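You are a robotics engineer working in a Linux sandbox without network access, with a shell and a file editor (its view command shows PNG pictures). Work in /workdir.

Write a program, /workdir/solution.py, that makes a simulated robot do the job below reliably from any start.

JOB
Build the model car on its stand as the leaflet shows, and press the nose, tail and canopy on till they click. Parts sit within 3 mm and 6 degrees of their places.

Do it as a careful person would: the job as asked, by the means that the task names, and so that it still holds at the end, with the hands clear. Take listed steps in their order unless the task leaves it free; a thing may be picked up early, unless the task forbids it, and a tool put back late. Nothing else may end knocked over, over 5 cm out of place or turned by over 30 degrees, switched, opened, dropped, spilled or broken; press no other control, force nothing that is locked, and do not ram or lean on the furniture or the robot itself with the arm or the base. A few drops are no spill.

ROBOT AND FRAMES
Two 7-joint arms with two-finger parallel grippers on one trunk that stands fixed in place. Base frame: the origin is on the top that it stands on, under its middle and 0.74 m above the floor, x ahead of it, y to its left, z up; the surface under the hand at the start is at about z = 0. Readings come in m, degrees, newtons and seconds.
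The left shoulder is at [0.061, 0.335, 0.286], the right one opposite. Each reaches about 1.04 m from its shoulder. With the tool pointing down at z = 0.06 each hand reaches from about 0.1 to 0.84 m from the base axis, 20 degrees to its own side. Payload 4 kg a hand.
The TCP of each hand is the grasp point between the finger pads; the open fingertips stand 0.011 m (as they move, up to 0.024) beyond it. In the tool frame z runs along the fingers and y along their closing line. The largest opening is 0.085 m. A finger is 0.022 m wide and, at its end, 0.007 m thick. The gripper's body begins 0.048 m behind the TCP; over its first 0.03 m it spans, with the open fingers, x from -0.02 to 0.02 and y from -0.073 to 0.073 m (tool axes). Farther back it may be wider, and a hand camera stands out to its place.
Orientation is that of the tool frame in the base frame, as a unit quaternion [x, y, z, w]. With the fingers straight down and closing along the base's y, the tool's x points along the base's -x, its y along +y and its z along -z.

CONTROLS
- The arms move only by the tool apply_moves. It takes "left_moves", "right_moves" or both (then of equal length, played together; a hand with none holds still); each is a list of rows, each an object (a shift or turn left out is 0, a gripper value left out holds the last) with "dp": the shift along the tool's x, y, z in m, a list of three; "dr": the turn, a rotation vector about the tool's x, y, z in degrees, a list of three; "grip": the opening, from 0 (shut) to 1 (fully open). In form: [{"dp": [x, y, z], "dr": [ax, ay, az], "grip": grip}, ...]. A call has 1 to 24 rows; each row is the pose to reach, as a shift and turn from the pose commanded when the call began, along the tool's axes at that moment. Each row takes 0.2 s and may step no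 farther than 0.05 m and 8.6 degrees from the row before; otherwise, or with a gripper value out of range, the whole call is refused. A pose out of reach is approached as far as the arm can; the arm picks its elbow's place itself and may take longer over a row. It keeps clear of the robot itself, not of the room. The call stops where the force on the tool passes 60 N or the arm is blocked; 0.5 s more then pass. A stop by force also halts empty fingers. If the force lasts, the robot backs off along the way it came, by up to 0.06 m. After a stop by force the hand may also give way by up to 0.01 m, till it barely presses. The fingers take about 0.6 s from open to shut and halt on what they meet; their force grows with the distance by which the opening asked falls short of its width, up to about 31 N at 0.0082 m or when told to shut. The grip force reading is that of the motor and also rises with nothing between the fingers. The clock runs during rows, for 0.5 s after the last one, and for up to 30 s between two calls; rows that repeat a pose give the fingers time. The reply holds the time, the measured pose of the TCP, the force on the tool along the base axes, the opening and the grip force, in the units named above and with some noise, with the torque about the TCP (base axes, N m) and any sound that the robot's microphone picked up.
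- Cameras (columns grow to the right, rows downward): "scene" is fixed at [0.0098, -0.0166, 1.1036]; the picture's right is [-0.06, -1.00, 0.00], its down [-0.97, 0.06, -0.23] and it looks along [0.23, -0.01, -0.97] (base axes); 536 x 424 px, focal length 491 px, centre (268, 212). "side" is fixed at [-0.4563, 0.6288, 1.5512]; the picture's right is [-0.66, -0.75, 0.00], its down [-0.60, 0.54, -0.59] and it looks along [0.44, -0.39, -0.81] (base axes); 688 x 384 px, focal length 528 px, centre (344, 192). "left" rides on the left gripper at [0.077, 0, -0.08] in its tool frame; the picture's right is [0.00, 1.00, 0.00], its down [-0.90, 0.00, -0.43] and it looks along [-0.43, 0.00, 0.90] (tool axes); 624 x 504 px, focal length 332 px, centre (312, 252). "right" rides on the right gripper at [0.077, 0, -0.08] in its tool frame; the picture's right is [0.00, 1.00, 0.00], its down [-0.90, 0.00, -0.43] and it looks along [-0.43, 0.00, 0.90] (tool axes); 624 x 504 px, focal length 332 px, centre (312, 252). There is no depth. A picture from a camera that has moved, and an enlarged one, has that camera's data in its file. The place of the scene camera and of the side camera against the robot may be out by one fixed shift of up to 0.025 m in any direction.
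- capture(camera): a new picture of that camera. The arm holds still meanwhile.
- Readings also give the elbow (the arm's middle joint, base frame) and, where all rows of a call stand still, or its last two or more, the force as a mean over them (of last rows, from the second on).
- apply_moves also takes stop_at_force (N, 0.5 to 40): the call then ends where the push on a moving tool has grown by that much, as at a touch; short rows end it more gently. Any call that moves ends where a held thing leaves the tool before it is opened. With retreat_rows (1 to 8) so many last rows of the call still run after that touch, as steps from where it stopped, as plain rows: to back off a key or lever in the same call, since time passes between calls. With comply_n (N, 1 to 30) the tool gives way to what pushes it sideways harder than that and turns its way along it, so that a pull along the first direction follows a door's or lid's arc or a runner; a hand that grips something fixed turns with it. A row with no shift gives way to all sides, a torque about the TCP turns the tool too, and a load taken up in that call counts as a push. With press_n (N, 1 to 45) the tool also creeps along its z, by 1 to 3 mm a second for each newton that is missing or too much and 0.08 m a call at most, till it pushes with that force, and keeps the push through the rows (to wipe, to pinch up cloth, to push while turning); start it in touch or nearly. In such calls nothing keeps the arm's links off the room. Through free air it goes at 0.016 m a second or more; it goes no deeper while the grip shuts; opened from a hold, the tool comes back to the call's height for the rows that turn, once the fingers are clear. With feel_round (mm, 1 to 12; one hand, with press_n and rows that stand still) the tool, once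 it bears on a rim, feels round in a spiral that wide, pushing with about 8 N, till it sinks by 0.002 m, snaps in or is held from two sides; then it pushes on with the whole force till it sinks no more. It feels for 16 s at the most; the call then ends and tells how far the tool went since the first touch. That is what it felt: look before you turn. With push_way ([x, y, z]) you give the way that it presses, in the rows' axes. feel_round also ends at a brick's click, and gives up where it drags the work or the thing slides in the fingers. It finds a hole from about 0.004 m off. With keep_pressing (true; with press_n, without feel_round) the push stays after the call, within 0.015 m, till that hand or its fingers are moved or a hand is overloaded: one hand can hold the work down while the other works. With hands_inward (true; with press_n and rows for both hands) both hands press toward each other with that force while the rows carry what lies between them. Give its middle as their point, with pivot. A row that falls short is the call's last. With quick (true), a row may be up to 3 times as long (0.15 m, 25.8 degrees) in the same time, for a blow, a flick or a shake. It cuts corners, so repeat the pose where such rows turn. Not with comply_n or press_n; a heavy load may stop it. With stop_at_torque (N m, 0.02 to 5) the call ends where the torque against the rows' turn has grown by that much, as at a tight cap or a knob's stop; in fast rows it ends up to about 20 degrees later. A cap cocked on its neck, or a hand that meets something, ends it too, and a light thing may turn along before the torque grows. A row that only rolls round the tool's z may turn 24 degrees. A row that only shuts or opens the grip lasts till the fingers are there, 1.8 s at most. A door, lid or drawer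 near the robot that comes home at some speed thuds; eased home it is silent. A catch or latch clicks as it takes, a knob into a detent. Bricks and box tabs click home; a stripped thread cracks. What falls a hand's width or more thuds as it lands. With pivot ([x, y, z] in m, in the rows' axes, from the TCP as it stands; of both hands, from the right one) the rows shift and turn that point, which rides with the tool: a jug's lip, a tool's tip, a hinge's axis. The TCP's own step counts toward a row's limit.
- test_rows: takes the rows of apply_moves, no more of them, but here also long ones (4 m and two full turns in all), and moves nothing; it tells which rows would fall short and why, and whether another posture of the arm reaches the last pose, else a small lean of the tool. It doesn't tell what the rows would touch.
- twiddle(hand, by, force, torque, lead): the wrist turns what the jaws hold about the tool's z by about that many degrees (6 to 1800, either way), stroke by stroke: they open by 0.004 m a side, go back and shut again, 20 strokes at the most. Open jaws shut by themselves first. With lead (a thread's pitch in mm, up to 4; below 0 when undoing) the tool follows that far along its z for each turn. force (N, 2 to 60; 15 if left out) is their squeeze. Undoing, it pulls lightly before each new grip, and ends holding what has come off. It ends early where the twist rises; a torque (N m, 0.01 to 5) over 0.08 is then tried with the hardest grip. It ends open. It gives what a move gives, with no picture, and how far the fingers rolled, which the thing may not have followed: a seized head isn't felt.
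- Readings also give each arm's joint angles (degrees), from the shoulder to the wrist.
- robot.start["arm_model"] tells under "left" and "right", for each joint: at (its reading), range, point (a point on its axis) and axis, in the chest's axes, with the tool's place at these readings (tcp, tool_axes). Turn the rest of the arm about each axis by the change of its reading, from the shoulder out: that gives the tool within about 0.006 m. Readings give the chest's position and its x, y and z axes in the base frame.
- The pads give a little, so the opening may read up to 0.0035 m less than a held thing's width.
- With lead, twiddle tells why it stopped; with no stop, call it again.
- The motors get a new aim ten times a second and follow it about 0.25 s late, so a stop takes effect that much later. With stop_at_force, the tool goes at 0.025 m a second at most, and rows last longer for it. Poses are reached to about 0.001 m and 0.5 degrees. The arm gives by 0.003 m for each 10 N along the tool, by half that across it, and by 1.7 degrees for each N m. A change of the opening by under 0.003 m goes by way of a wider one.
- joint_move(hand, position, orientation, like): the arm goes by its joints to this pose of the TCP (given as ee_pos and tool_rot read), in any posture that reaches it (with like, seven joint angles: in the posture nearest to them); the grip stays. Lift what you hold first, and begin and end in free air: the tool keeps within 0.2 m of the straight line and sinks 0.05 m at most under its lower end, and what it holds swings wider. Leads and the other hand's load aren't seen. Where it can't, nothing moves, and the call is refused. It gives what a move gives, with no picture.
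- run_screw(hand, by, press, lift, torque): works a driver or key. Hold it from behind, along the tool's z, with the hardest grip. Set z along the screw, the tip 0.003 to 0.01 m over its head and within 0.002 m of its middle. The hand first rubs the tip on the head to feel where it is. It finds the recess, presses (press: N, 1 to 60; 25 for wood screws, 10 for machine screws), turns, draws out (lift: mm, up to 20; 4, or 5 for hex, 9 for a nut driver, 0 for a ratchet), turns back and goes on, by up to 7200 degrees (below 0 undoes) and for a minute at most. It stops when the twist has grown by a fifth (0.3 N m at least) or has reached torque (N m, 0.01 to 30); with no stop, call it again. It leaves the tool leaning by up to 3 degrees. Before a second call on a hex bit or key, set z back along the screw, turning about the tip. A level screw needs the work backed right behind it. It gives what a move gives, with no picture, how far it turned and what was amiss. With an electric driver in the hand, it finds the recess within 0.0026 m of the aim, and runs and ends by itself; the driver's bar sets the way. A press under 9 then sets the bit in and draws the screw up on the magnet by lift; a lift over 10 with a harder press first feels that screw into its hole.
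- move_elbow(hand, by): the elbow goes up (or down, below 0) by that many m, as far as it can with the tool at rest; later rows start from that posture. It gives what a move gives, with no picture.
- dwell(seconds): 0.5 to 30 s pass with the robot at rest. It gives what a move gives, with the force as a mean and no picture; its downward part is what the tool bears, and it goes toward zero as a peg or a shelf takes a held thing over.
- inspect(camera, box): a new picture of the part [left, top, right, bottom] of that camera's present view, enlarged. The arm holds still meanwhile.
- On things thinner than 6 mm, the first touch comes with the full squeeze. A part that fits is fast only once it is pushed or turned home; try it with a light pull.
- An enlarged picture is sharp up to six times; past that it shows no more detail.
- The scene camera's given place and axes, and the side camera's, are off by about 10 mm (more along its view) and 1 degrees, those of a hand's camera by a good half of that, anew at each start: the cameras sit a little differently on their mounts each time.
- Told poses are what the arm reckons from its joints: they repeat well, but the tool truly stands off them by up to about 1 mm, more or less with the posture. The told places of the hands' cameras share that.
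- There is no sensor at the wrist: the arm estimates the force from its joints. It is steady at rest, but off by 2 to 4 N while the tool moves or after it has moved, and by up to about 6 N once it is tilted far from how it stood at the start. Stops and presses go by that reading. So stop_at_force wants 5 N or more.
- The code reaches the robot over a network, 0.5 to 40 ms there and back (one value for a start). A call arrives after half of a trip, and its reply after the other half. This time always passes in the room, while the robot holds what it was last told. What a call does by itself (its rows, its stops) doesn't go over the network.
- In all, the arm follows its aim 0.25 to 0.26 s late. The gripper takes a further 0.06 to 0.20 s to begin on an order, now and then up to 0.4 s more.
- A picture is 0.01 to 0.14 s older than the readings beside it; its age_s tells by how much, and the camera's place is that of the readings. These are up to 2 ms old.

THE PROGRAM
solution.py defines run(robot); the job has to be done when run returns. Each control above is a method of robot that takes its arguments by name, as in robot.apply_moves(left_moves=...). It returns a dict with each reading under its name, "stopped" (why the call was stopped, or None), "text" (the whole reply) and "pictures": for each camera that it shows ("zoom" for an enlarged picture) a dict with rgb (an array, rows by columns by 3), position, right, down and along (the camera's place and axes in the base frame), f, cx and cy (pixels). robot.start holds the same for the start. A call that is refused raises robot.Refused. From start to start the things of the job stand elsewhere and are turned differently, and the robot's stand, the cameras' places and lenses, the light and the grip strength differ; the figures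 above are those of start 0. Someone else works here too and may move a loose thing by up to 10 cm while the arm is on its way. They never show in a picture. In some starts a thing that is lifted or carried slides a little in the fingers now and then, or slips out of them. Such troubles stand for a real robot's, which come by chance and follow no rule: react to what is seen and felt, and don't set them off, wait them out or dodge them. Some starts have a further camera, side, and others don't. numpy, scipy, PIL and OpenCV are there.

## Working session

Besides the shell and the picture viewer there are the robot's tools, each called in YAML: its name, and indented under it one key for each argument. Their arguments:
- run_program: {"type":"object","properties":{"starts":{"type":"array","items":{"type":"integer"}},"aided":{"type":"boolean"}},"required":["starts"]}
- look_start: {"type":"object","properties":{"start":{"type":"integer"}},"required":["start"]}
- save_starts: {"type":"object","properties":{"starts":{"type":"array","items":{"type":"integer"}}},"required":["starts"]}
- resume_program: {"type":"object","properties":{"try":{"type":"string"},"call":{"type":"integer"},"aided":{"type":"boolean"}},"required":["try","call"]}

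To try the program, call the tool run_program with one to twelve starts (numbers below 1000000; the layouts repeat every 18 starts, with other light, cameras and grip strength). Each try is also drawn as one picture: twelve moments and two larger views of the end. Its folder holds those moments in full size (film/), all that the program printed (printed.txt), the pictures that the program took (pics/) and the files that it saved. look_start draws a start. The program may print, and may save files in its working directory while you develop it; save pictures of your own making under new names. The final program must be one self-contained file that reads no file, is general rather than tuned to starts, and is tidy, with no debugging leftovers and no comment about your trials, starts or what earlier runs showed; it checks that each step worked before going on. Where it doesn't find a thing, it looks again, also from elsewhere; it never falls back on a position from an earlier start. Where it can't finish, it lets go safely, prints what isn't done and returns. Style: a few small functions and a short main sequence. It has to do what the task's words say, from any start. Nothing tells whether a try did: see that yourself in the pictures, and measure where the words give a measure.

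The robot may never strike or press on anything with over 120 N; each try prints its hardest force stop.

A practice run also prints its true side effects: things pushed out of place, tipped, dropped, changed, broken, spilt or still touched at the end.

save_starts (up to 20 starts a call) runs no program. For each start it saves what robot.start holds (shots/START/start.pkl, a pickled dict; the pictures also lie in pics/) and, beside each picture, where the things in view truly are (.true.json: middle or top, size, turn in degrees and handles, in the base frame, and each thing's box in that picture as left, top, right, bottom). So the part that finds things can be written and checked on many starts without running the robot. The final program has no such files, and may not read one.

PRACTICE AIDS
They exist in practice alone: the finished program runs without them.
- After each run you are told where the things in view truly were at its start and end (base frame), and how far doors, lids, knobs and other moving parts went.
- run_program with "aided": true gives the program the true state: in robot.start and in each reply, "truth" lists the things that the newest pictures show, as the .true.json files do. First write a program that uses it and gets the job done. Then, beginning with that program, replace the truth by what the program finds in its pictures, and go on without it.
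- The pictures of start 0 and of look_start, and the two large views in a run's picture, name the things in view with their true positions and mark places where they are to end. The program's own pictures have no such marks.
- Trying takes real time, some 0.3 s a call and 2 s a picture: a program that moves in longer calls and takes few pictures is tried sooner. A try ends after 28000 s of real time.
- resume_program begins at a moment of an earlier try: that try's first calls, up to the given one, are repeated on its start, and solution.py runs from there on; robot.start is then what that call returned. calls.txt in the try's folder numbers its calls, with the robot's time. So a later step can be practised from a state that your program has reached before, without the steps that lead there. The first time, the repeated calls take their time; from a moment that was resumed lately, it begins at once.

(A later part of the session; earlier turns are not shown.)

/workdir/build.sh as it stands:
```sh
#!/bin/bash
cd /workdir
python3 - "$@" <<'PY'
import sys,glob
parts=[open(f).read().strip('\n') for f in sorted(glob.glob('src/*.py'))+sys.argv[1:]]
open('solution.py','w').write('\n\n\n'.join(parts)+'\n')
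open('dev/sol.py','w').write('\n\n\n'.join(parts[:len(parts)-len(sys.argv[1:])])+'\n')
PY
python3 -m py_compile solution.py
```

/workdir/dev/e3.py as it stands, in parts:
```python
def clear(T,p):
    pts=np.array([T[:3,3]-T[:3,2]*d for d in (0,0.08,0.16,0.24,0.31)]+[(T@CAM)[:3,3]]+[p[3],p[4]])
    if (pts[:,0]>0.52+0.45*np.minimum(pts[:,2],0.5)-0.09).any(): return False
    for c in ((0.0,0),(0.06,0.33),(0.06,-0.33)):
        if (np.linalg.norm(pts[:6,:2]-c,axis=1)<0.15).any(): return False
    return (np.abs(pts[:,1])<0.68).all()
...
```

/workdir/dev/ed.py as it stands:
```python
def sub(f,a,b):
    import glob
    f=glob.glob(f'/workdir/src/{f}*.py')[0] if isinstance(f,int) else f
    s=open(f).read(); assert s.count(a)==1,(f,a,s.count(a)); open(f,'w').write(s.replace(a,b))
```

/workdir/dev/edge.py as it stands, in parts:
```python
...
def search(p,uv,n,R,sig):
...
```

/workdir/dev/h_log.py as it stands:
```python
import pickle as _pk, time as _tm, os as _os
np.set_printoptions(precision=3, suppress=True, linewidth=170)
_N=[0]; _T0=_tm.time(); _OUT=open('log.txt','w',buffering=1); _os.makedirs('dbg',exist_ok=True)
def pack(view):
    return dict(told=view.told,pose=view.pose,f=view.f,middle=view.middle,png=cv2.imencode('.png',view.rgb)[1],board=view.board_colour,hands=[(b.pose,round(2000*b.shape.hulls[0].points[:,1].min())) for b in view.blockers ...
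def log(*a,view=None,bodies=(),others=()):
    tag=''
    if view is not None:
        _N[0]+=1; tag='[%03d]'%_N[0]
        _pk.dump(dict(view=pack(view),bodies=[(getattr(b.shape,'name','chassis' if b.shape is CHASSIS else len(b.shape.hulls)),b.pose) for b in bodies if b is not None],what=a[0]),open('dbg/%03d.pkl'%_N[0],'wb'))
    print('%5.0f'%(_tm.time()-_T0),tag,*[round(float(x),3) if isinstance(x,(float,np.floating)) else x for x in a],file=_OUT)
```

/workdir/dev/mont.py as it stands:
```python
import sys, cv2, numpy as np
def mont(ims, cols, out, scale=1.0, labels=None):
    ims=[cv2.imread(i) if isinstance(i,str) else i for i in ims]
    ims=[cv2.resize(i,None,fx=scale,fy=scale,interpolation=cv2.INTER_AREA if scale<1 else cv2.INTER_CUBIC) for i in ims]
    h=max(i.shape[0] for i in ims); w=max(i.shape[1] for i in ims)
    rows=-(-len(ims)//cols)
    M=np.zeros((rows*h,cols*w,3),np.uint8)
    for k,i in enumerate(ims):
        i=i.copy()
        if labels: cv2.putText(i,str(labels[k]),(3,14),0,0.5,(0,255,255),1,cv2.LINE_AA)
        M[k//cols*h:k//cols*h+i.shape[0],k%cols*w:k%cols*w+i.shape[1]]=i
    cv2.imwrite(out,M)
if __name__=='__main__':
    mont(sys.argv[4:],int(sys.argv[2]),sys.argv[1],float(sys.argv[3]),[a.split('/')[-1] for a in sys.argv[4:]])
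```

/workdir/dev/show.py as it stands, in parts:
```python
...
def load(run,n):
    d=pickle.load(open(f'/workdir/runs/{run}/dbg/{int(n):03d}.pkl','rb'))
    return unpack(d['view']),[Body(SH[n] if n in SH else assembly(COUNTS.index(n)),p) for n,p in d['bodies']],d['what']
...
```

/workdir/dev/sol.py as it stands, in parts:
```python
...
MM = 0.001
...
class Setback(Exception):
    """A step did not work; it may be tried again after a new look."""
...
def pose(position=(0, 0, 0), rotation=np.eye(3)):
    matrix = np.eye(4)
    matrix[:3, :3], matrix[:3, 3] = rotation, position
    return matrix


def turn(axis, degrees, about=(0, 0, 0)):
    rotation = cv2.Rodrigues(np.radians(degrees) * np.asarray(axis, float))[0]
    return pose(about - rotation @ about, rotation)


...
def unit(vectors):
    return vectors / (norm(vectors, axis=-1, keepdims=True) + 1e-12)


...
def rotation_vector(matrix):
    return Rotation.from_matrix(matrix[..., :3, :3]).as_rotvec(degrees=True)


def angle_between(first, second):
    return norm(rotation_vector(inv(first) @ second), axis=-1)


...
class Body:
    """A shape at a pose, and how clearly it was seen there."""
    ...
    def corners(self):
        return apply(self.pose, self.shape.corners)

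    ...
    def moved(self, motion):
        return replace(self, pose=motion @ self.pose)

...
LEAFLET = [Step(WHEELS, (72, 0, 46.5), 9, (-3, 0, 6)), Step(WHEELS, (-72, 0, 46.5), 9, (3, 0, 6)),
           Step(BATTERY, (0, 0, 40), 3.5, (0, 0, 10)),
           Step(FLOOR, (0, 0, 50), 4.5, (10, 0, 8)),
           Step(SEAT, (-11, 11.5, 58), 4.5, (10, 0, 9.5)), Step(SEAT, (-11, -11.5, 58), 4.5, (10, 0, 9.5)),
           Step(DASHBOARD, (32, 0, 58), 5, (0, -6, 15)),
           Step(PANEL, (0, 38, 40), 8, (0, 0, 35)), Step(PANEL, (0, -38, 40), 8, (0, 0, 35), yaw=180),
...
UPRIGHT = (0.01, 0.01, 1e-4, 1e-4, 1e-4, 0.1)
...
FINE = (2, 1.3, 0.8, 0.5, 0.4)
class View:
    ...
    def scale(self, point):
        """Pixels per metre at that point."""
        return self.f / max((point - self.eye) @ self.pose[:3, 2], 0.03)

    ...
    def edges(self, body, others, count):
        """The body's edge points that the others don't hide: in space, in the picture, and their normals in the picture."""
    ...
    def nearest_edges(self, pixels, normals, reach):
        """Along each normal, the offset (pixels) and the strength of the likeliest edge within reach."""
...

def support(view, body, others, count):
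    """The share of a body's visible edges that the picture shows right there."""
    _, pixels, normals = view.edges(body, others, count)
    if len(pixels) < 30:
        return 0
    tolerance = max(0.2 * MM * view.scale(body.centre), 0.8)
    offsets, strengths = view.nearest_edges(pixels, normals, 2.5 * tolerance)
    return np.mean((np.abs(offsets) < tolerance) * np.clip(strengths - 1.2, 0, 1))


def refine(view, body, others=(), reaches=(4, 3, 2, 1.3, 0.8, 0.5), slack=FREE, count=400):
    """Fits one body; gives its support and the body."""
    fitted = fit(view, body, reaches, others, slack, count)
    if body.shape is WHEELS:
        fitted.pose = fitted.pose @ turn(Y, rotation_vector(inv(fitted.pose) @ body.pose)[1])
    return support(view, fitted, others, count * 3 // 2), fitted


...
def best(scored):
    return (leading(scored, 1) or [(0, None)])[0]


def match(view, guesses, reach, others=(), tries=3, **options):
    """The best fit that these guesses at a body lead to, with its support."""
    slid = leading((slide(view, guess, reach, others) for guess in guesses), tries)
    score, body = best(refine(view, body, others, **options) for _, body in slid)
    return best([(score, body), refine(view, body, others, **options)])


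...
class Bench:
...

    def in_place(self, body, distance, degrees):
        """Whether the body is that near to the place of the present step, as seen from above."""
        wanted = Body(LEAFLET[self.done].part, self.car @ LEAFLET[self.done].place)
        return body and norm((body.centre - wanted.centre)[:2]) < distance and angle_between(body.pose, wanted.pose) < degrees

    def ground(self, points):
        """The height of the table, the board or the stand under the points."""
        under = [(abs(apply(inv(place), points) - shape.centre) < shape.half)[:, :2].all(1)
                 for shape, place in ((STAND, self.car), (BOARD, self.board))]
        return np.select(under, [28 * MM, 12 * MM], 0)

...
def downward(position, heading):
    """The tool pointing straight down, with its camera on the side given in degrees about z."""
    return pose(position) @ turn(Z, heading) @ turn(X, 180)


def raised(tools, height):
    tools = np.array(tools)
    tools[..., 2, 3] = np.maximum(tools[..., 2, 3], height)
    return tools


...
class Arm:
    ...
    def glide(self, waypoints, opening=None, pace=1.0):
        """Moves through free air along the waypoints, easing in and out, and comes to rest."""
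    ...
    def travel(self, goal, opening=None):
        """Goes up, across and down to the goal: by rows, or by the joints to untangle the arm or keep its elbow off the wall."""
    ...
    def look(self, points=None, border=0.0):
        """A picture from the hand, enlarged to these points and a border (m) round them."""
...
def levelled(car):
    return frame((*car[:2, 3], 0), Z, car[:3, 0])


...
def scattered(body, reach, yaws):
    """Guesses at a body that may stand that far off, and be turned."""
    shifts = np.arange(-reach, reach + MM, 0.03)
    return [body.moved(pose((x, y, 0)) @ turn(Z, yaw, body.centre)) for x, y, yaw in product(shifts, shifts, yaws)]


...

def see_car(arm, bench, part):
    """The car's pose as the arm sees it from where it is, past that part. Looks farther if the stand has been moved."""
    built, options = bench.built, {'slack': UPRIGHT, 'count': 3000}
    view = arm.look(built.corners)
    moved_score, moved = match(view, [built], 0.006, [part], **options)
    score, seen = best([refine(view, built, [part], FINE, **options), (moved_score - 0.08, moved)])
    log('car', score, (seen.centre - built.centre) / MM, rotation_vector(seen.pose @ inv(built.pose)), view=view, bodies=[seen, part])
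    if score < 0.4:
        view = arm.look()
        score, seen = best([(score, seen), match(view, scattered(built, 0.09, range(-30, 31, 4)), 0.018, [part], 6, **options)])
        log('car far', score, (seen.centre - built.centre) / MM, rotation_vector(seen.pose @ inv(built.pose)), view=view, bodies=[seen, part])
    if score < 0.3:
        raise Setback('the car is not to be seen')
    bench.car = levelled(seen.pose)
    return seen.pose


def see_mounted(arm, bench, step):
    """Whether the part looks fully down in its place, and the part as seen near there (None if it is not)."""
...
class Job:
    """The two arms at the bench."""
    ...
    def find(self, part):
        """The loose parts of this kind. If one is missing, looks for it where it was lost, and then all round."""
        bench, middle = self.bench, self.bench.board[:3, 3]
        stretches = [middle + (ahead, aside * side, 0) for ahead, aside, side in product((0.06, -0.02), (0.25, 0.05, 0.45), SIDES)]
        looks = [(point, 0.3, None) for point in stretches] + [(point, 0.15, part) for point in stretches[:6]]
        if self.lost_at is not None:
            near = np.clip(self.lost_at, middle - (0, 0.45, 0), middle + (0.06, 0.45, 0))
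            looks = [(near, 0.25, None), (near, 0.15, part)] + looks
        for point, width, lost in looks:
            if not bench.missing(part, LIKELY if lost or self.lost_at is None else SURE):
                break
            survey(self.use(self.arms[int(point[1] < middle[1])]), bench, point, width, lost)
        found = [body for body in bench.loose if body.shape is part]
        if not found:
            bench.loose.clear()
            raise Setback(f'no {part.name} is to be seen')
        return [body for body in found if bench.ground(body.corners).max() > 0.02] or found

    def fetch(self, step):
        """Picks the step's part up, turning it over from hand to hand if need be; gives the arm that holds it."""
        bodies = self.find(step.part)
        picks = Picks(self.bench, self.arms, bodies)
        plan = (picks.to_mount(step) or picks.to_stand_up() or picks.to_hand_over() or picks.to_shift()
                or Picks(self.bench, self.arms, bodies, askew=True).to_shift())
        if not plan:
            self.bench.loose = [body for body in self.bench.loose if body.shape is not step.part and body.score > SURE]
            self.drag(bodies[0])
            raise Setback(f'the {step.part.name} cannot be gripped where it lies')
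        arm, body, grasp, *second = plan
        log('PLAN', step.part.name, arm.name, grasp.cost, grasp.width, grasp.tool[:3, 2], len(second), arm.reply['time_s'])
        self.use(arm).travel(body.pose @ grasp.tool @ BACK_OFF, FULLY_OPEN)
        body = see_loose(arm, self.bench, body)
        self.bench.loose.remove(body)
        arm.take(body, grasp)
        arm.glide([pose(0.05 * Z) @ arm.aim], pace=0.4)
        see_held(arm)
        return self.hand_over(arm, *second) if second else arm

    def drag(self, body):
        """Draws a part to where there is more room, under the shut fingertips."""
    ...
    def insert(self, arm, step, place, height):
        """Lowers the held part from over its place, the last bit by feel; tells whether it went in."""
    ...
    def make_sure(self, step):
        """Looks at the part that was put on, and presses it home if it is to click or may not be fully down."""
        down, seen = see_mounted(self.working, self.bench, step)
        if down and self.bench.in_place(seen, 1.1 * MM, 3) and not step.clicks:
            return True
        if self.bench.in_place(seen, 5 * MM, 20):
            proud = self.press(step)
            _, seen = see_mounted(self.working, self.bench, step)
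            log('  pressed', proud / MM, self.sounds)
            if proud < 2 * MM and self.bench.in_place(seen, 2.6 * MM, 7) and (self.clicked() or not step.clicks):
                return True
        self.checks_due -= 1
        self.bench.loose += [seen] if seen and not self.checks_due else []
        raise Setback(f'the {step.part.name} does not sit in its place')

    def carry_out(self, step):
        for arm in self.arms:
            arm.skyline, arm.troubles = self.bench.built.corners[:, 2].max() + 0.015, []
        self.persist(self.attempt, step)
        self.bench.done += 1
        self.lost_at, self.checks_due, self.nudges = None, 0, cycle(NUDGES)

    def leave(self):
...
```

View /workdir/v/a.png

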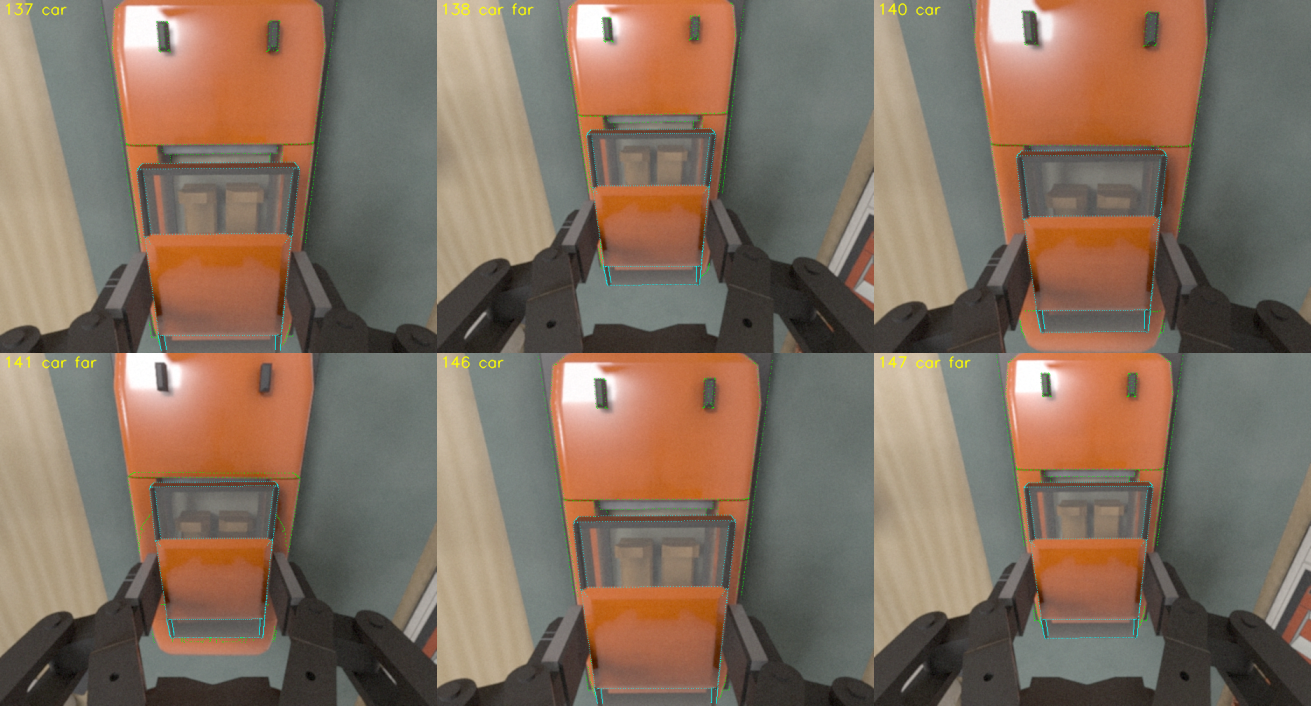

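```bash
cd /workdir && cat dev/show.py; python3 - <<'E'
import glob,re,collections,numpy as np
S=collections.defaultdict(list)
for f in sorted(glob.glob('runs/01[689]_*/log.txt')+glob.glob('runs/021_*/log.txt')):
    part=None; prev=''
    for l in open(f):
        m=re.search(r'PLAN (.*?) (left|right)',l)
        if m: part=m[1]
        m=re.search(r'\[(\d+)\] car (\d\.\d+)',l)
        if m: S[part,'held' in prev].append((float(m[2]),f.split('/')[1],m[1]))
        prev=l
for k,v in sorted(S.items()):
    v.sort(); print(k,len(v),np.median([x[0] for x in v]).round(2),[(a,b.replace('_start','/'),c) for a,b,c in v[:4]])
E
```

```text
import sys,pickle,glob,os
sys.path.insert(0,'/workdir/dev')
from sol import *
import sol
from mont import mont
np.set_printoptions(precision=3, suppress=True, linewidth=170)
THICK=int(os.environ.get("TH",1))
SH={p.name:p for p in (WHEELS,BATTERY,FLOOR,SEAT,DASHBOARD,PANEL,NOSE,TAIL,CANOPY,WING)}; SH['chassis']=CHASSIS; SH['stand']=STAND
COUNTS=list(np.cumsum([1+len(CHASSIS.hulls)]+[len(s.part.hulls) for s in LEAFLET]))
sol.log=lambda *a,**k:None
def unpack(d):
    T=d['told']
    pic=dict(right=T[:3,0],down=T[:3,1],along=T[:3,2],position=T[:3,3],rgb=cv2.imdecode(d['png'],1),f=d['f'],cx=d['middle'][0]+.5,cy=d['middle'][1]+.5)
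    return View(pic,(0,0,0),inv(T)@d['pose'],[hand_at(p,o*MM) for p,o in d['hands']],d.get('board'))
def draw(view,bodies,gamma=0.7,count=8000):
    im=np.uint8(255*(view.rgb[...,::-1]/255.)**gamma).copy()
    for k,b in enumerate(bodies):
        _,px,_=view.edges(b,[o for o in bodies if o is not b],count)
        for p in np.rint(px).astype(int): im[p[1]:p[1]+THICK,p[0]:p[0]+THICK]=[(0,255,0),(255,255,0),(255,0,255)][min(k,1)]
    return im
def load(run,n):
    d=pickle.load(open(f'/workdir/runs/{run}/dbg/{int(n):03d}.pkl','rb'))
    return unpack(d['view']),[Body(SH[n] if n in SH else assembly(COUNTS.index(n)),p) for n,p in d['bodies']],d['what']
if __name__=='__main__':
    run,cols,scale=sys.argv[1],int(sys.argv[2]),float(sys.argv[3])
    ims,labels=[],[]
    for n in sys.argv[4:]:
        r=run
        if ':' in n: r,n=n.split(':')
        raw=n.endswith('r'); n=n.rstrip('r')
        v,b,w=load(r,n); ims.append(draw(v,[] if raw else b)); labels.append(f'{n} {w}')
    mont(ims,cols,'/workdir/v/a.png',scale,labels)
('battery block', False) 34 0.67 [(0.552, '019/28', '053'), (0.595, '021/67', '054'), (0.61, '019/30', '054'), (0.61, '019/40', '055')]
('battery block', True) 68 0.65 [(0.511, '019/28', '050'), (0.545, '016/11', '058'), (0.546, '021/67', '053'), (0.567, '019/28', '052')]
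('cabin floor', False) 33 0.65 [(0.539, '016/8', '064'), (0.559, '021/63', '065'), (0.579, '021/60', '064'), (0.591, '018/35', '063')]
('cabin floor', True) 66 0.61 [(0.495, '019/21', '064'), (0.504, '018/35', '060'), (0.511, '016/8', '063'), (0.516, '021/63', '064')]
('canopy', False) 68 0.67 [(0.384, '016/22', '153'), (0.412, '019/40', '150'), (0.474, '018/34', '160'), (0.487, '021/68', '138')]
('canopy', True) 73 0.59 [(0.274, '021/63', '143'), (0.328, '021/63', '146'), (0.341, '021/63', '137'), (0.348, '021/63', '140')]
('dashboard', False) 33 0.6 [(0.511, '016/11', '110'), (0.515, '019/27', '093'), (0.517, '021/65', '091'), (0.533, '016/22', '086')]
('dashboard', True) 72 0.58 [(0.428, '019/27', '092'), (0.475, '016/11', '109'), (0.479, '016/22', '085'), (0.487, '021/68', '091')]
('nose', False) 66 0.59 [(0.469, '019/32', '117'), (0.484, '021/68', '118'), (0.512, '021/67', '117'), (0.519, '016/22', '133')]
('nose', True) 66 0.57 [(0.469, '021/65', '116'), (0.49, '021/62', '117'), (0.493, '019/40', '126'), (0.494, '019/32', '114')]
('rear wing', False) 60 0.59 [(0.419, '019/24', '141'), (0.442, '019/40', '160'), (0.45, '019/25', '144'), (0.451, '021/71', '165')]
('rear wing', True) 78 0.55 [(0.409, '016/8', '165'), (0.428, '016/8', '163'), (0.437, '016/8', '175'), (0.447, '016/8', '177')]
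('seat', False) 68 0.65 [(0.523, '016/22', '078'), (0.524, '016/22', '070'), (0.526, '018/18', '084'), (0.551, '016/8', '080')]
('seat', True) 132 0.65 [(0.519, '019/40', '068'), (0.53, '021/60', '071'), (0.536, '016/22', '067'), (0.541, '016/22', '069')]
('side panel', False) 88 0.61 [(0.474, '021/71', '120'), (0.482, '018/35', '100'), (0.483, '019/28', '109'), (0.489, '016/22', '125')]
('side panel', True) 134 0.59 [(0.437, '021/71', '119'), (0.448, '016/22', '122'), (0.45, '021/67', '104'), (0.452, '019/28', '108')]
('tail', False) 66 0.59 [(0.446, '019/28', '127'), (0.459, '019/25', '124'), (0.488, '019/25', '126'), (0.504, '019/29', '126')]
('tail', True) 68 0.55 [(0.412, '021/71', '144'), (0.419, '018/18', '135'), (0.443, '018/18', '137'), (0.443, '019/29', '123')]
('wheel set', False) 68 0.72 [(0.567, '021/67', '038'), (0.598, '021/63', '048'), (0.62, '019/28', '045'), (0.622, '019/25', '047')]
('wheel set', True) 136 0.74 [(0.57, '021/67', '035'), (0.581, '019/25', '046'), (0.593, '021/67', '037'), (0.615, '019/40', '038')]
```

```bash
cd /workdir && cat > /tmp/c.py <<'E'
import sys; sys.path.insert(0,'/workdir/dev')
from show import *
ims=[];labels=[]
for run,n in [('021_start63',137),('021_start63',140),('021_start63',146),('021_start63',149),('016_start22',153),('016_start8',165),('021_start71',144),('019_start40',150)]:
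    v,(car,part),_=load(run,n)
    s,b=refine(v,car,[part],FINE,slack=UPRIGHT,count=3000)
    s2,b2=refine(v,car,[part],FINE,slack=(.01,.01,.002,1e-4,1e-4,.1),count=3000)
    s3,b3=refine(v,car,[part],FINE,slack=(.01,.01,.002,.01,.01,.1),count=3000)
    print(run,n,round(s,2),round(s2,2),(b2.centre-b.centre)/MM,round(s3,2),(b3.centre-b.centre)/MM,rotation_vector(b3.pose@inv(b.pose)))
    _,px,nm=v.edges(b,[part],4500); tol=max(0.2*MM*v.scale(b.centre),0.8)
    off,st=v.nearest_edges(px,nm,2.5*tol); ok=(abs(off)<tol)&(st>1.7)
    im=v.rgb[...,::-1].copy()
    for p,o in zip(np.rint(px).astype(int),ok): im[p[1]:p[1]+2,p[0]:p[0]+2]=(0,255,0) if o else (255,0,255)
    ims.append(im); labels.append(f'{n}')
mont([ims[i] for i in (0,1,4,5)],2,'/workdir/v/a.png',1.0,labels)
E
python3 /tmp/c.py
```

```text
021_start63 137 0.32 0.35 [0.07  0.114 0.703] 0.36 [0.056 0.106 0.711] [0.011 0.232 0.114]
021_start63 140 0.35 0.43 [0.205 0.111 0.449] 0.56 [-0.501  0.135  0.109] [ 0.12   0.195 -0.441]
021_start63 146 0.31 0.36 [-0.002  0.119  0.811] 0.39 [-0.024  0.145  0.876] [-0.068  0.387 -0.151]
021_start63 149 0.45 0.45 [ 0.009 -0.004 -0.033] 0.58 [0.089 0.188 0.184] [ 0.174  0.199 -0.049]
016_start22 153 0.39 0.41 [0.072 0.013 0.293] 0.47 [ 0.078 -0.036  0.551] [-0.094  0.495  0.123]
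016_start8 165 0.41 0.49 [-0.2    0.221  0.565] 0.49 [-0.197  0.134  0.591] [-0.186 -0.105 -0.098]
021_start71 144 0.42 0.56 [-0.287  0.858  1.183] 0.54 [-0.14   0.346  0.674] [-0.333  0.108 -0.033]
019_start40 150 0.41 0.48 [0.131 0.084 0.688] 0.49 [0.081 0.085 1.273] [-0.143 -0.396  0.012]
```

View /workdir/v/a.png

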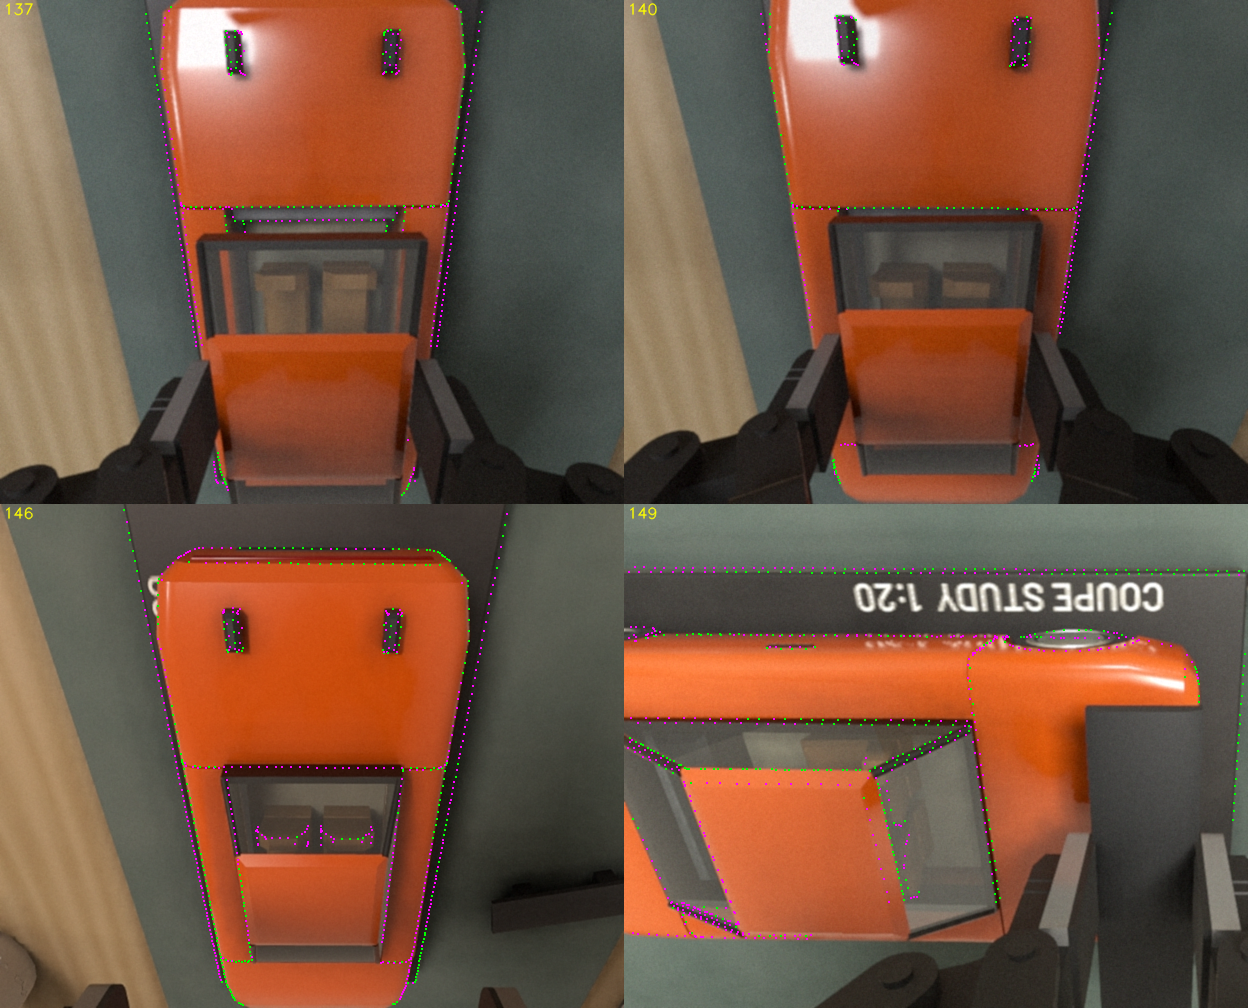

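```bash
cd /workdir && cat > /tmp/c2.py <<'E'
import sys; sys.path.insert(0,'/workdir/dev')
from show import *
import re
from multiprocessing import Pool
V=[]
for f in sorted(glob.glob('runs/01[689]_*/log.txt')+glob.glob('runs/021_*/log.txt')):
    for l in open(f):
        m=re.search(r'\[(\d+)\] car (\d\.\d+)',l)
        if m and not ('63' in f and m[1]=='143'): V.append((float(m[2]),f.split('/')[1],m[1]))
V.sort(); V=V[:40]+V[40::30]
def sup(v,b,o,t):
    _,px,nm=v.edges(b,o,4500)
    if len(px)<30: return 0
    tol=max(t*MM*v.scale(b.centre),0.8)
    off,st=v.nearest_edges(px,nm,2.5*tol); return np.mean((abs(off)<tol)*np.clip(st-1.2,0,1))
def one(a):
    s0,run,n=a; v,(car,part),_=load(run,n); rng=np.random.default_rng(int(n))
    opt={'slack':UPRIGHT,'count':3000}
    t=[sup(v,car,[part],x) for x in (0.2,0.5,0.8)]
    F=[]
    for k in range(3):
        d=rng.uniform(0.012,0.1)*(rng.choice([-1,1])*Y if k==0 else unit(rng.normal(size=3)*(1,1,0)))
        built=car.moved(pose(d))
        ms,mv=match(v,[built],0.006,[part],**opt); s,b=best([refine(v,built,[part],FINE,**opt),(ms-0.08,mv)])
        if norm(b.centre-car.centre)>2*MM: F.append([k==0]+[sup(v,b,[part],x) for x in (0.2,0.5,0.8)])
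    return t,F
R=Pool(2).map(one,V)
T=np.array([r[0] for r in R]); F=np.array([f for r in R for f in r[1]])
print('true low',np.sort(T,0)[:6].T)
print('false along',np.sort(F[F[:,0]==1,1:],0)[::-1][:12].T, np.median(F[F[:,0]==1,1:],0))
print('false any',np.sort(F[F[:,0]==0,1:],0)[::-1][:12].T, np.median(F[F[:,0]==0,1:],0),len(F))
E
time OMP_NUM_THREADS=1 python3 /tmp/c2.py
```

```text
true low [[0.328 0.341 0.348 0.384 0.386 0.387]
 [0.419 0.435 0.517 0.519 0.528 0.544]
 [0.654 0.655 0.675 0.683 0.688 0.692]]
false along [[0.414 0.401 0.39  0.382 0.367 0.367 0.347 0.34  0.338 0.331 0.328 0.318]
 [0.526 0.517 0.482 0.466 0.463 0.462 0.454 0.449 0.449 0.448 0.438 0.437]
 [0.659 0.633 0.606 0.57  0.551 0.55  0.533 0.532 0.523 0.516 0.515 0.515]] [0.246 0.345 0.434]
false any [[0.442 0.409 0.386 0.378 0.377 0.332 0.325 0.319 0.302 0.301 0.298 0.286]
 [0.556 0.542 0.503 0.492 0.478 0.469 0.452 0.451 0.445 0.431 0.43  0.413]
 [0.679 0.622 0.592 0.583 0.573 0.567 0.562 0.561 0.548 0.546 0.51  0.5  ]] [0.146 0.216 0.291] 263
real	1m59.960s
user	3m36.905s
sys	0m15.117s
```

```bash
cd /workdir && ls dev && cat dev/h_drag.py && PYTHONPATH=dev python3 - <<'E'
from ed import sub
sub(3,'''def support(view, body, others, count):
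    """The share of a body's visible edges that the picture shows right there."""''','''def support(view, body, others, count, within=0.2 * MM):
    """The share of a body's visible edges that the picture shows right there."""''')
sub(3,"tolerance = max(0.2 * MM * view.scale(body.centre), 0.8)","tolerance = max(within * view.scale(body.centre), 0.8)")
sub(6,'''def see_car(arm, bench, part):
    """The car's pose as the arm sees it from where it is, past that part. Looks farther if the stand has been moved."""
''','''def confirm_car(arm, bench, seen):
    """Looks from higher up whether the car really stands where it was seen, and notes its place if it has been moved."""
    here = arm.aim
    arm.glide([raised(here, 0.25)], pace=0.6)
    held, guesses = [arm.held.moved(arm.tool)] if arm.held else [], scattered(bench.built, 0.09, range(-30, 31, 4))
    view = arm.look()
    score, found = match(view, guesses, 0.018, held, 6, slack=UPRIGHT, count=3000)
    log('car far', score, (found.centre - seen.centre) / MM, rotation_vector(found.pose @ inv(seen.pose)), view=view, bodies=[found, *held])
    if score < 0.3:
        raise Setback('the car is not to be seen')
    if norm(found.centre - seen.centre) > 3 * MM:
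        bench.car = levelled(found.pose)
        raise Setback('the stand has been moved')
    arm.glide([here], pace=0.4)


def see_car(arm, bench, part):
    """The car's pose as the arm sees it from where it is, past that part."""
''')
sub(6,'''    score, seen = best([refine(view, built, [part], FINE, **options), (moved_score - 0.08, moved)])
    log('car', score, (seen.centre - built.centre) / MM, rotation_vector(seen.pose @ inv(built.pose)), view=view, bodies=[seen, part])
    if score < 0.4:
        view = arm.look()
        score, seen = best([(score, seen), match(view, scattered(built, 0.09, range(-30, 31, 4)), 0.018, [part], 6, **options)])
        log('car far', score, (seen.centre - built.centre) / MM, rotation_vector(seen.pose @ inv(built.pose)), view=view, bodies=[seen, part])
    if score < 0.3:
        raise Setback('the car is not to be seen')
''','''    _, seen = best([refine(view, built, [part], FINE, **options), (moved_score - 0.08, moved)])
    log('car', _, support(view, seen, [part], 4500, 0.8 * MM), (seen.centre - built.centre) / MM, rotation_vector(seen.pose @ inv(built.pose)), view=view, bodies=[seen, part])
    if support(view, seen, [part], 4500, 0.8 * MM) < 0.65:
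        confirm_car(arm, bench, seen)
''')
sub(4,'''    def in_place(self, body, distance, degrees):
        """Whether the body is that near to the place of the present step, as seen from above."""
        wanted = Body(LEAFLET[self.done].part, self.car @ LEAFLET[self.done].place)
        return body and norm((body.centre - wanted.centre)[:2]) < distance and angle_between(body.pose, wanted.pose) < degrees
''','''    def in_place(self, body, step, distance=5 * MM, degrees=20):
        """Whether the body is that near to the step's place, as seen from above."""
        wanted = Body(step.part, self.car @ step.place)
        return (body and body.shape is step.part and norm((body.centre - wanted.centre)[:2]) < distance
                and angle_between(body.pose, wanted.pose @ step.part.twins).min() < degrees)
''')
sub(8,"self.bench.in_place(seen, 1.1 * MM, 3)","self.bench.in_place(seen, step, 1.1 * MM, 3)")
sub(8,"self.bench.in_place(seen, 5 * MM, 20)","self.bench.in_place(seen, step)")
sub(8,"self.bench.in_place(seen, 2.6 * MM, 7)","self.bench.in_place(seen, step, 2.6 * MM, 7)")
sub(8,'''            bench.loose.clear()
            raise Setback(f'no {part.name} is to be seen')
        return [body for body in found if bench.ground(body.corners).max() > 0.02] or found
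''','''            bench.loose, self.checks_due = [], 1
            raise Setback(f'no {part.name} is to be seen')
        in_the_way = [body for body in found if bench.ground(body.corners).max() > 0.02
                      and not any(bench.in_place(body, later) for later in LEAFLET[bench.done + 1:])]
        return in_the_way or found
''')
sub(8,'''            self.drag(bodies[0])
''','''            if any(self.bench.in_place(body, step) for body in bodies):
                self.checks_due = 1
            else:
                self.drag(bodies[0])
''')
sub(8,'''        self.bench.done += 1
''','''        self.bench.done += 1
        self.sounds.clear()
''')
E
```

```text
base.py
brief.sh
close.pkl
col.pkl
data.py
e1.py
e2.py
e3.py
ed.py
edge.py
ev.sh
events.sh
fake.py
fit_ch.py
fit_p.py
g.sh
h_drag.py
h_exp.py
h_log.py
h_survey.py
h_try.py
he.pkl
kin.py
meas.py
mont.py
parts.py
plans.sh
s_close.py
s_lab.py
show.py
sol.py
sol_old.py
t_car.py
t_carfit.py
t_carfit2.py
t_carre.py
t_carstat.py
t_chock.py
t_close.py
t_col.py
t_find.py
t_grid.py
t_held2.py
t_heldre.py
t_heldstat.py
t_mc.py
t_mstat.py
t_over.py
t_pal.py
t_partoff.py
t_plan.py
t_stand.py
t_twins.py
tune.py
def run(robot):
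    job = Job(robot)
    for arm in reversed(job.arms):
        job.persist(job.get_ready, arm)
    for part in (FLOOR, CANOPY, NOSE, TAIL, BATTERY, WING, DASHBOARD, SEAT, PANEL, WHEELS):
        body = job.find(part)[0]
        job.bench.loose.remove(body)
        try:
            job.drag(body)
            job.get_clear(); job.lost_at = job.working.tool[:3, 3]
            new = min(job.find(part), key=lambda b: norm(b.centre - body.centre))
            log('  RESULT', (new.centre - body.centre) / MM, angle_between(new.pose, body.pose), body.pose[2, :3], new.pose[2, :3])
        except Setback as e:
            log('SETBACK', e); job.get_clear()
    job.leave()
```

```bash
cd /workdir && cat > dev/h_empty.py <<'E'
_carry = Job.carry_out
def carry(self, step):
    rng = np.random.default_rng(self.bench.done + int(1e4 * abs(self.arms[0].robot.start['left_ee_pos'][0])))
    for arm in self.arms:
        arm.skyline = self.bench.built.corners[:, 2].max() + 0.015
    try:
        self.working.travel(downward((self.bench.car @ step.place)[:3, 3] + 0.11 * Z, 0))
        log('EMPTY', step.part.name, see_mounted(self.working, self.bench, step)[1] is not None)
    except Setback as e:
        log('EMPTY setback', e)
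    self.shove = None
    if rng.random() < 0.5:
        self.shove = pose(rng.uniform(0.008, 0.1) * unit(rng.normal(size=3) * (0.5, 1, 0))) @ turn(Z, rng.uniform(-15, 15) * rng.integers(2), self.bench.car[:3, 3])
    _carry(self, step)
Job.carry_out = carry
_mount = Job.mount
def mount(self, arm, step):
    if self.shove is not None:
        log('SHOVE', (self.shove @ self.bench.car - self.bench.car)[:3, 3] / MM, rotation_vector(self.shove))
        self.bench.car, self.shove = self.shove @ self.bench.car, None
    return _mount(self, arm, step)
Job.mount = mount
E
./build.sh dev/h_log.py dev/h_empty.py
```

```text
(no output)
```

run_program:
  starts: [63,22,8,28]
  aided: true

```text
start 63: the program ran to its end; ended at 1287 s after 662 calls; force stops 0; side effects: none; picture: runs/022_start63/film.png
truly, at the start (base frame, m): wheel set middle [0.48, 0.376, 0.024], turned -13.0 degrees; model seat middle [0.398, -0.087, 0.027], turned 34.0 degrees; side panel middle [0.264, 0.304, 0.03], turned 85.0 degrees; wheel set middle [0.144, 0.228, 0.018], turned -121.0 degrees; model seat middle [0.159, 0.149, 0.015], turned 58.0 degrees; side panel middle [0.466, -0.022, 0.03], turned 88.0 degrees; battery block middle [0.329, 0.377, 0.011], turned 93.0 degrees; cabin floor middle [0.181, 0.348, 0.017], turned -24.0 degrees; dashboard middle [0.181, 0.071, 0.018], turned 110.0 degrees; rear wing middle [0.146, -0.248, 0.009], turned 152.0 degrees; car nose middle [0.422, -0.343, 0.03], turned 73.0 degrees; car tail middle [0.409, -0.235, 0.033], turned -168.0 degrees; canopy middle [0.339, -0.47, 0.023], turned 156.0 degrees; green t-shirt middle [0.627, 0.329, 0.046], its own corners (two of the hem, then the upper outer ends) [[0.725, 0.286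, 0.002], [0.693, 0.305, 0.002], [0.724, 0.369, 0.031], [0.723, 0.355, 0.004]], the middle of its top edge [0.568, 0.35, 0.079], 13% lying open; car leaflet middle [0.622, -0.056, 0.133], turned -92.0 degrees; chassis stand middle [0.305, -0.045, 0.04], turned -90.0 degrees
truly, at the end (base frame, m): wheel set middle [0.305, -0.116, 0.046], turned 90.0 degrees; model seat middle [0.316, -0.031, 0.073], turned -90.0 degrees; side panel middle [0.267, -0.045, 0.058], turned -90.0 degrees; wheel set middle [0.304, 0.028, 0.046], turned 90.0 degrees; model seat middle [0.293, -0.031, 0.073], turned -90.0 degrees; side panel middle [0.343, -0.044, 0.058], turned 90.0 degrees; battery block middle [0.305, -0.044, 0.045], turned -90.0 degrees; cabin floor middle [0.305, -0.045, 0.058], turned -90.0 degrees; dashboard middle [0.304, -0.074, 0.068], turned -91.0 degrees; rear wing middle [0.305, 0.049, 0.084], turned 90.0 degrees; car nose middle [0.305, -0.124, 0.058], turned -90.0 degrees; car tail middle [0.305, 0.034, 0.061], turned -90.0 degrees; canopy middle [0.305, -0.045, 0.083], turned -90.0 degrees; green t-shirt middle [0.627, 0.329, 0.046], its own corners (two of the hem, then the upper outer ends) [[0.725, 0.286, 0.002], [0.693, 0.305, 0.002], [0.724, 0.369, 0.031], [0.723, 0.355, 0.004]], the middle of its top edge [0.568, 0.35, 0.079], 13% lying open; orange t-shirt middle [0.615, -0.402, 0.044], its own corners (two of the hem, then the upper outer ends) [[0.521, -0.41, 0.003], [0.625, -0.383, 0.002], [0.534, -0.531, 0.012], [0.546, -0.343, 0.001]], the middle of its top edge [0.725, -0.434, 0.004], 12% lying open
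The car is built.

start 22: the program ran to its end; ended at 442 s after 224 calls; force stops 0; side effects: none; picture: runs/022_start22/film.png
truly, at the start (base frame, m): wheel set middle [0.419, 0.253, 0.018], turned -38.0 degrees; model seat middle [0.4, 0.006, 0.027], turned 109.0 degrees; side panel middle [0.322, -0.01, 0.03], turned -19.0 degrees; wheel set middle [0.205, -0.098, 0.03], turned -177.0 degrees; model seat middle [0.32, 0.119, 0.027], turned 146.0 degrees; side panel middle [0.162, -0.406, 0.024], turned 45.0 degrees; battery block middle [0.116, -0.098, 0.005], turned -49.0 degrees; cabin floor middle [0.26, 0.215, 0.018], turned 109.0 degrees; dashboard middle [0.341, 0.2, 0.022], turned 171.0 degrees; rear wing middle [0.444, -0.252, 0.021], turned 103.0 degrees; car nose middle [0.443, -0.578, 0.03], turned -174.0 degrees; car tail middle [0.389, -0.454, 0.033], turned -90.0 degrees; canopy middle [0.28, -0.403, 0.027], turned -120.0 degrees; green t-shirt middle [0.626, 0.179, 0.046], its own corners (two of the hem, then the upper outer ends) [[0.725, 0.137, 0.002], [0.693, 0.155, 0.002], [0.723, 0.219, 0.031], [0.722, 0.205, 0.004]], the middle of its top edge [0.568, 0.201, 0.079], 13% lying open; car leaflet middle [0.629, -0.202, 0.133], turned -91.0 degrees; orange t-shirt middle [0.615, -0.552, 0.044], its own corners (two of the hem, then the upper outer ends) [[0.521, -0.56, 0.003], [0.626, -0.533, 0.002], [0.534, -0.681, 0.012], [0.546, -0.492, 0.001]], the middle of its top edge [0.725, -0.584, 0.004], 12% lying open
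truly, at the end (base frame, m): wheel set middle [0.305, -0.266, 0.046], turned -90.0 degrees; model seat middle [0.4, 0.006, 0.027], turned 109.0 degrees; side panel middle [0.322, -0.01, 0.03], turned -19.0 degrees; wheel set middle [0.044, -0.046, 0.018], turned -43.0 degrees; model seat middle [0.32, 0.119, 0.027], turned 146.0 degrees; side panel middle [0.162, -0.406, 0.024], turned 45.0 degrees; battery block middle [0.116, -0.098, 0.005], turned -49.0 degrees; cabin floor middle [0.26, 0.215, 0.018], turned 108.0 degrees; dashboard middle [0.341, 0.2, 0.022], turned 171.0 degrees; rear wing middle [0.444, -0.252, 0.021], turned 103.0 degrees; car nose middle [0.443, -0.578, 0.03], turned -174.0 degrees; car tail middle [0.389, -0.454, 0.033], turned -90.0 degrees; canopy middle [0.28, -0.403, 0.027], turned -120.0 degrees; green t-shirt middle [0.626, 0.179, 0.046], its own corners (two of the hem, then the upper outer ends) [[0.725, 0.137, 0.002], [0.693, 0.155, 0.002], [0.723, 0.219, 0.031], [0.722, 0.205, 0.004]], the middle of its top edge [0.568, 0.201, 0.079], 13% lying open; orange t-shirt middle [0.615, -0.552, 0.044], its own corners (two of the hem, then the upper outer ends) [[0.521, -0.56, 0.003], [0.626, -0.533, 0.002], [0.534, -0.681, 0.012], [0.546, -0.492, 0.001]], the middle of its top edge [0.725, -0.584, 0.004], 12% lying open
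Stopped: the wheel set cannot be gripped where it lies. Not mounted: wheel set, battery block, cabin floor, seat, seat, dashboard, side panel, side panel, nose, tail, canopy, rear wing.

start 8: the program ran to its end; ended at 1145 s after 635 calls; force stops 0; side effects: none; picture: runs/022_start8/film.png
truly, at the start (base frame, m): wheel set middle [0.408, 0.342, 0.03], turned 77.0 degrees; model seat middle [0.35, -0.105, 0.027], turned -108.0 degrees; side panel middle [0.384, 0.076, 0.03], turned -31.0 degrees; wheel set middle [0.091, 0.2, 0.018], turned 125.0 degrees; model seat middle [0.416, -0.061, 0.027], turned 145.0 degrees; side panel middle [0.105, 0.024, 0.018], turned -80.0 degrees; battery block middle [0.383, 0.202, 0.017], turned 66.0 degrees; cabin floor middle [0.261, 0.239, 0.02], turned -23.0 degrees; dashboard middle [0.276, 0.366, 0.018], turned -173.0 degrees; rear wing middle [0.387, -0.342, 0.021], turned -175.0 degrees; car nose middle [0.279, -0.23, 0.03], turned -1.0 degrees; car tail middle [0.37, -0.255, 0.033], turned -90.0 degrees; canopy middle [0.286, -0.449, 0.026], turned 153.0 degrees; car leaflet middle [0.563, -0.037, 0.133], turned -89.0 degrees; orange t-shirt middle [0.565, -0.402, 0.044], its own corners (two of the hem, then the upper outer ends) [[0.471, -0.41, 0.003], [0.576, -0.383, 0.002], [0.484, -0.531, 0.012], [0.496, -0.342, 0.001]], the middle of its top edge [0.675, -0.434, 0.004], 12% lying open; green t-shirt middle [0.576, 0.329, 0.046], its own corners (two of the hem, then the upper outer ends) [[0.675, 0.287, 0.002], [0.643, 0.305, 0.002], [0.673, 0.369, 0.031], [0.672, 0.355, 0.004]], the middle of its top edge [0.518, 0.351, 0.079], 13% lying open
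truly, at the end (base frame, m): wheel set middle [0.253, -0.117, 0.046], turned -89.0 degrees; model seat middle [0.263, -0.032, 0.073], turned -89.0 degrees; side panel middle [0.29, -0.045, 0.058], turned 91.0 degrees; wheel set middle [0.251, 0.027, 0.046], turned -89.0 degrees; model seat middle [0.24, -0.032, 0.073], turned -89.0 degrees; side panel middle [0.213, -0.046, 0.058], turned -89.0 degrees; cabin floor middle [0.252, -0.046, 0.058], turned -89.0 degrees; dashboard middle [0.253, -0.075, 0.068], turned -90.0 degrees; rear wing middle [0.25, 0.048, 0.084], turned 91.0 degrees; car nose middle [0.252, -0.124, 0.058], turned -89.0 degrees; car tail middle [0.25, 0.034, 0.061], turned -89.0 degrees; canopy middle [0.251, -0.045, 0.083], turned -90.0 degrees; green t-shirt middle [0.576, 0.329, 0.046], its own corners (two of the hem, then the upper outer ends) [[0.675, 0.287, 0.002], [0.643, 0.305, 0.002], [0.673, 0.369, 0.031], [0.672, 0.355, 0.004]], the middle of its top edge [0.518, 0.35, 0.079], 13% lying open; orange t-shirt middle [0.565, -0.402, 0.044], its own corners (two of the hem, then the upper outer ends) [[0.471, -0.41, 0.003], [0.576, -0.383, 0.002], [0.484, -0.531, 0.012], [0.496, -0.342, 0.001]], the middle of its top edge [0.675, -0.434, 0.004], 12% lying open
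The car is built.

start 28: the program ran to its end; ended at 564 s after 266 calls; force stops 0; side effects: none; picture: runs/022_start28/film.png
truly, at the start (base frame, m): wheel set middle [0.388, 0.454, 0.018], turned 103.0 degrees; model seat middle [0.466, 0.432, 0.009], turned -172.0 degrees; side panel middle [0.169, 0.054, 0.025], turned 159.0 degrees; wheel set middle [0.212, 0.4, 0.024], turned 92.0 degrees; model seat middle [0.164, -0.051, 0.014], turned 27.0 degrees; side panel middle [0.488, -0.094, 0.03], turned -79.0 degrees; battery block middle [0.085, 0.122, 0.005], turned -172.0 degrees; cabin floor middle [0.269, 0.243, 0.02], turned 20.0 degrees; dashboard middle [0.415, 0.242, 0.022], turned -43.0 degrees; rear wing middle [0.384, -0.384, 0.016], turned 6.0 degrees; car nose middle [0.207, -0.201, 0.03], turned 144.0 degrees; car tail middle [0.422, -0.148, 0.033], turned -173.0 degrees; canopy middle [0.208, -0.394, 0.024], turned 30.0 degrees; car leaflet middle [0.619, 0.017, 0.133], turned -90.0 degrees; coupe board middle [0.345, 0.005, 0.008], turned -90.0 degrees; chassis stand middle [0.305, 0.005, 0.04], turned -90.0 degrees
truly, at the end (base frame, m): wheel set middle [0.305, -0.065, 0.046], turned 90.0 degrees; model seat middle [0.466, 0.432, 0.009], turned -172.0 degrees; side panel middle [0.168, 0.054, 0.025], turned 159.0 degrees; wheel set middle [0.271, -0.019, 0.056], turned 115.0 degrees; model seat middle [0.164, -0.051, 0.014], turned 27.0 degrees; side panel middle [0.488, -0.094, 0.03], turned -79.0 degrees; battery block middle [0.085, 0.122, 0.005], turned -172.0 degrees; cabin floor middle [0.269, 0.243, 0.02], turned 20.0 degrees; dashboard middle [0.415, 0.242, 0.022], turned -43.0 degrees;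 rear wing middle [0.384, -0.384, 0.016], turned 6.0 degrees; car nose middle [0.207, -0.201, 0.03], turned 144.0 degrees; car tail middle [0.422, -0.148, 0.033], turned -173.0 degrees; canopy middle [0.208, -0.394, 0.024], turned 30.0 degrees; green t-shirt middle [0.626, 0.379, 0.046], its own corners (two of the hem, then the upper outer ends) [[0.725, 0.337, 0.002], [0.693, 0.355, 0.002], [0.723, 0.419, 0.031], [0.722, 0.405, 0.004]], the middle of its top edge [0.568, 0.401, 0.079], 13% lying open; orange t-shirt middle [0.615, -0.352, 0.044], its own corners (two of the hem, then the upper outer ends) [[0.521, -0.36, 0.003], [0.626, -0.333, 0.002], [0.534, -0.481, 0.012], [0.546, -0.292, 0.001]], the middle of its top edge [0.725, -0.384, 0.004], 12% lying open
Stopped: something is in the way of the wheel set. Not mounted: wheel set, battery block, cabin floor, seat, seat, dashboard, side panel, side panel, nose, tail, canopy, rear wing.
```

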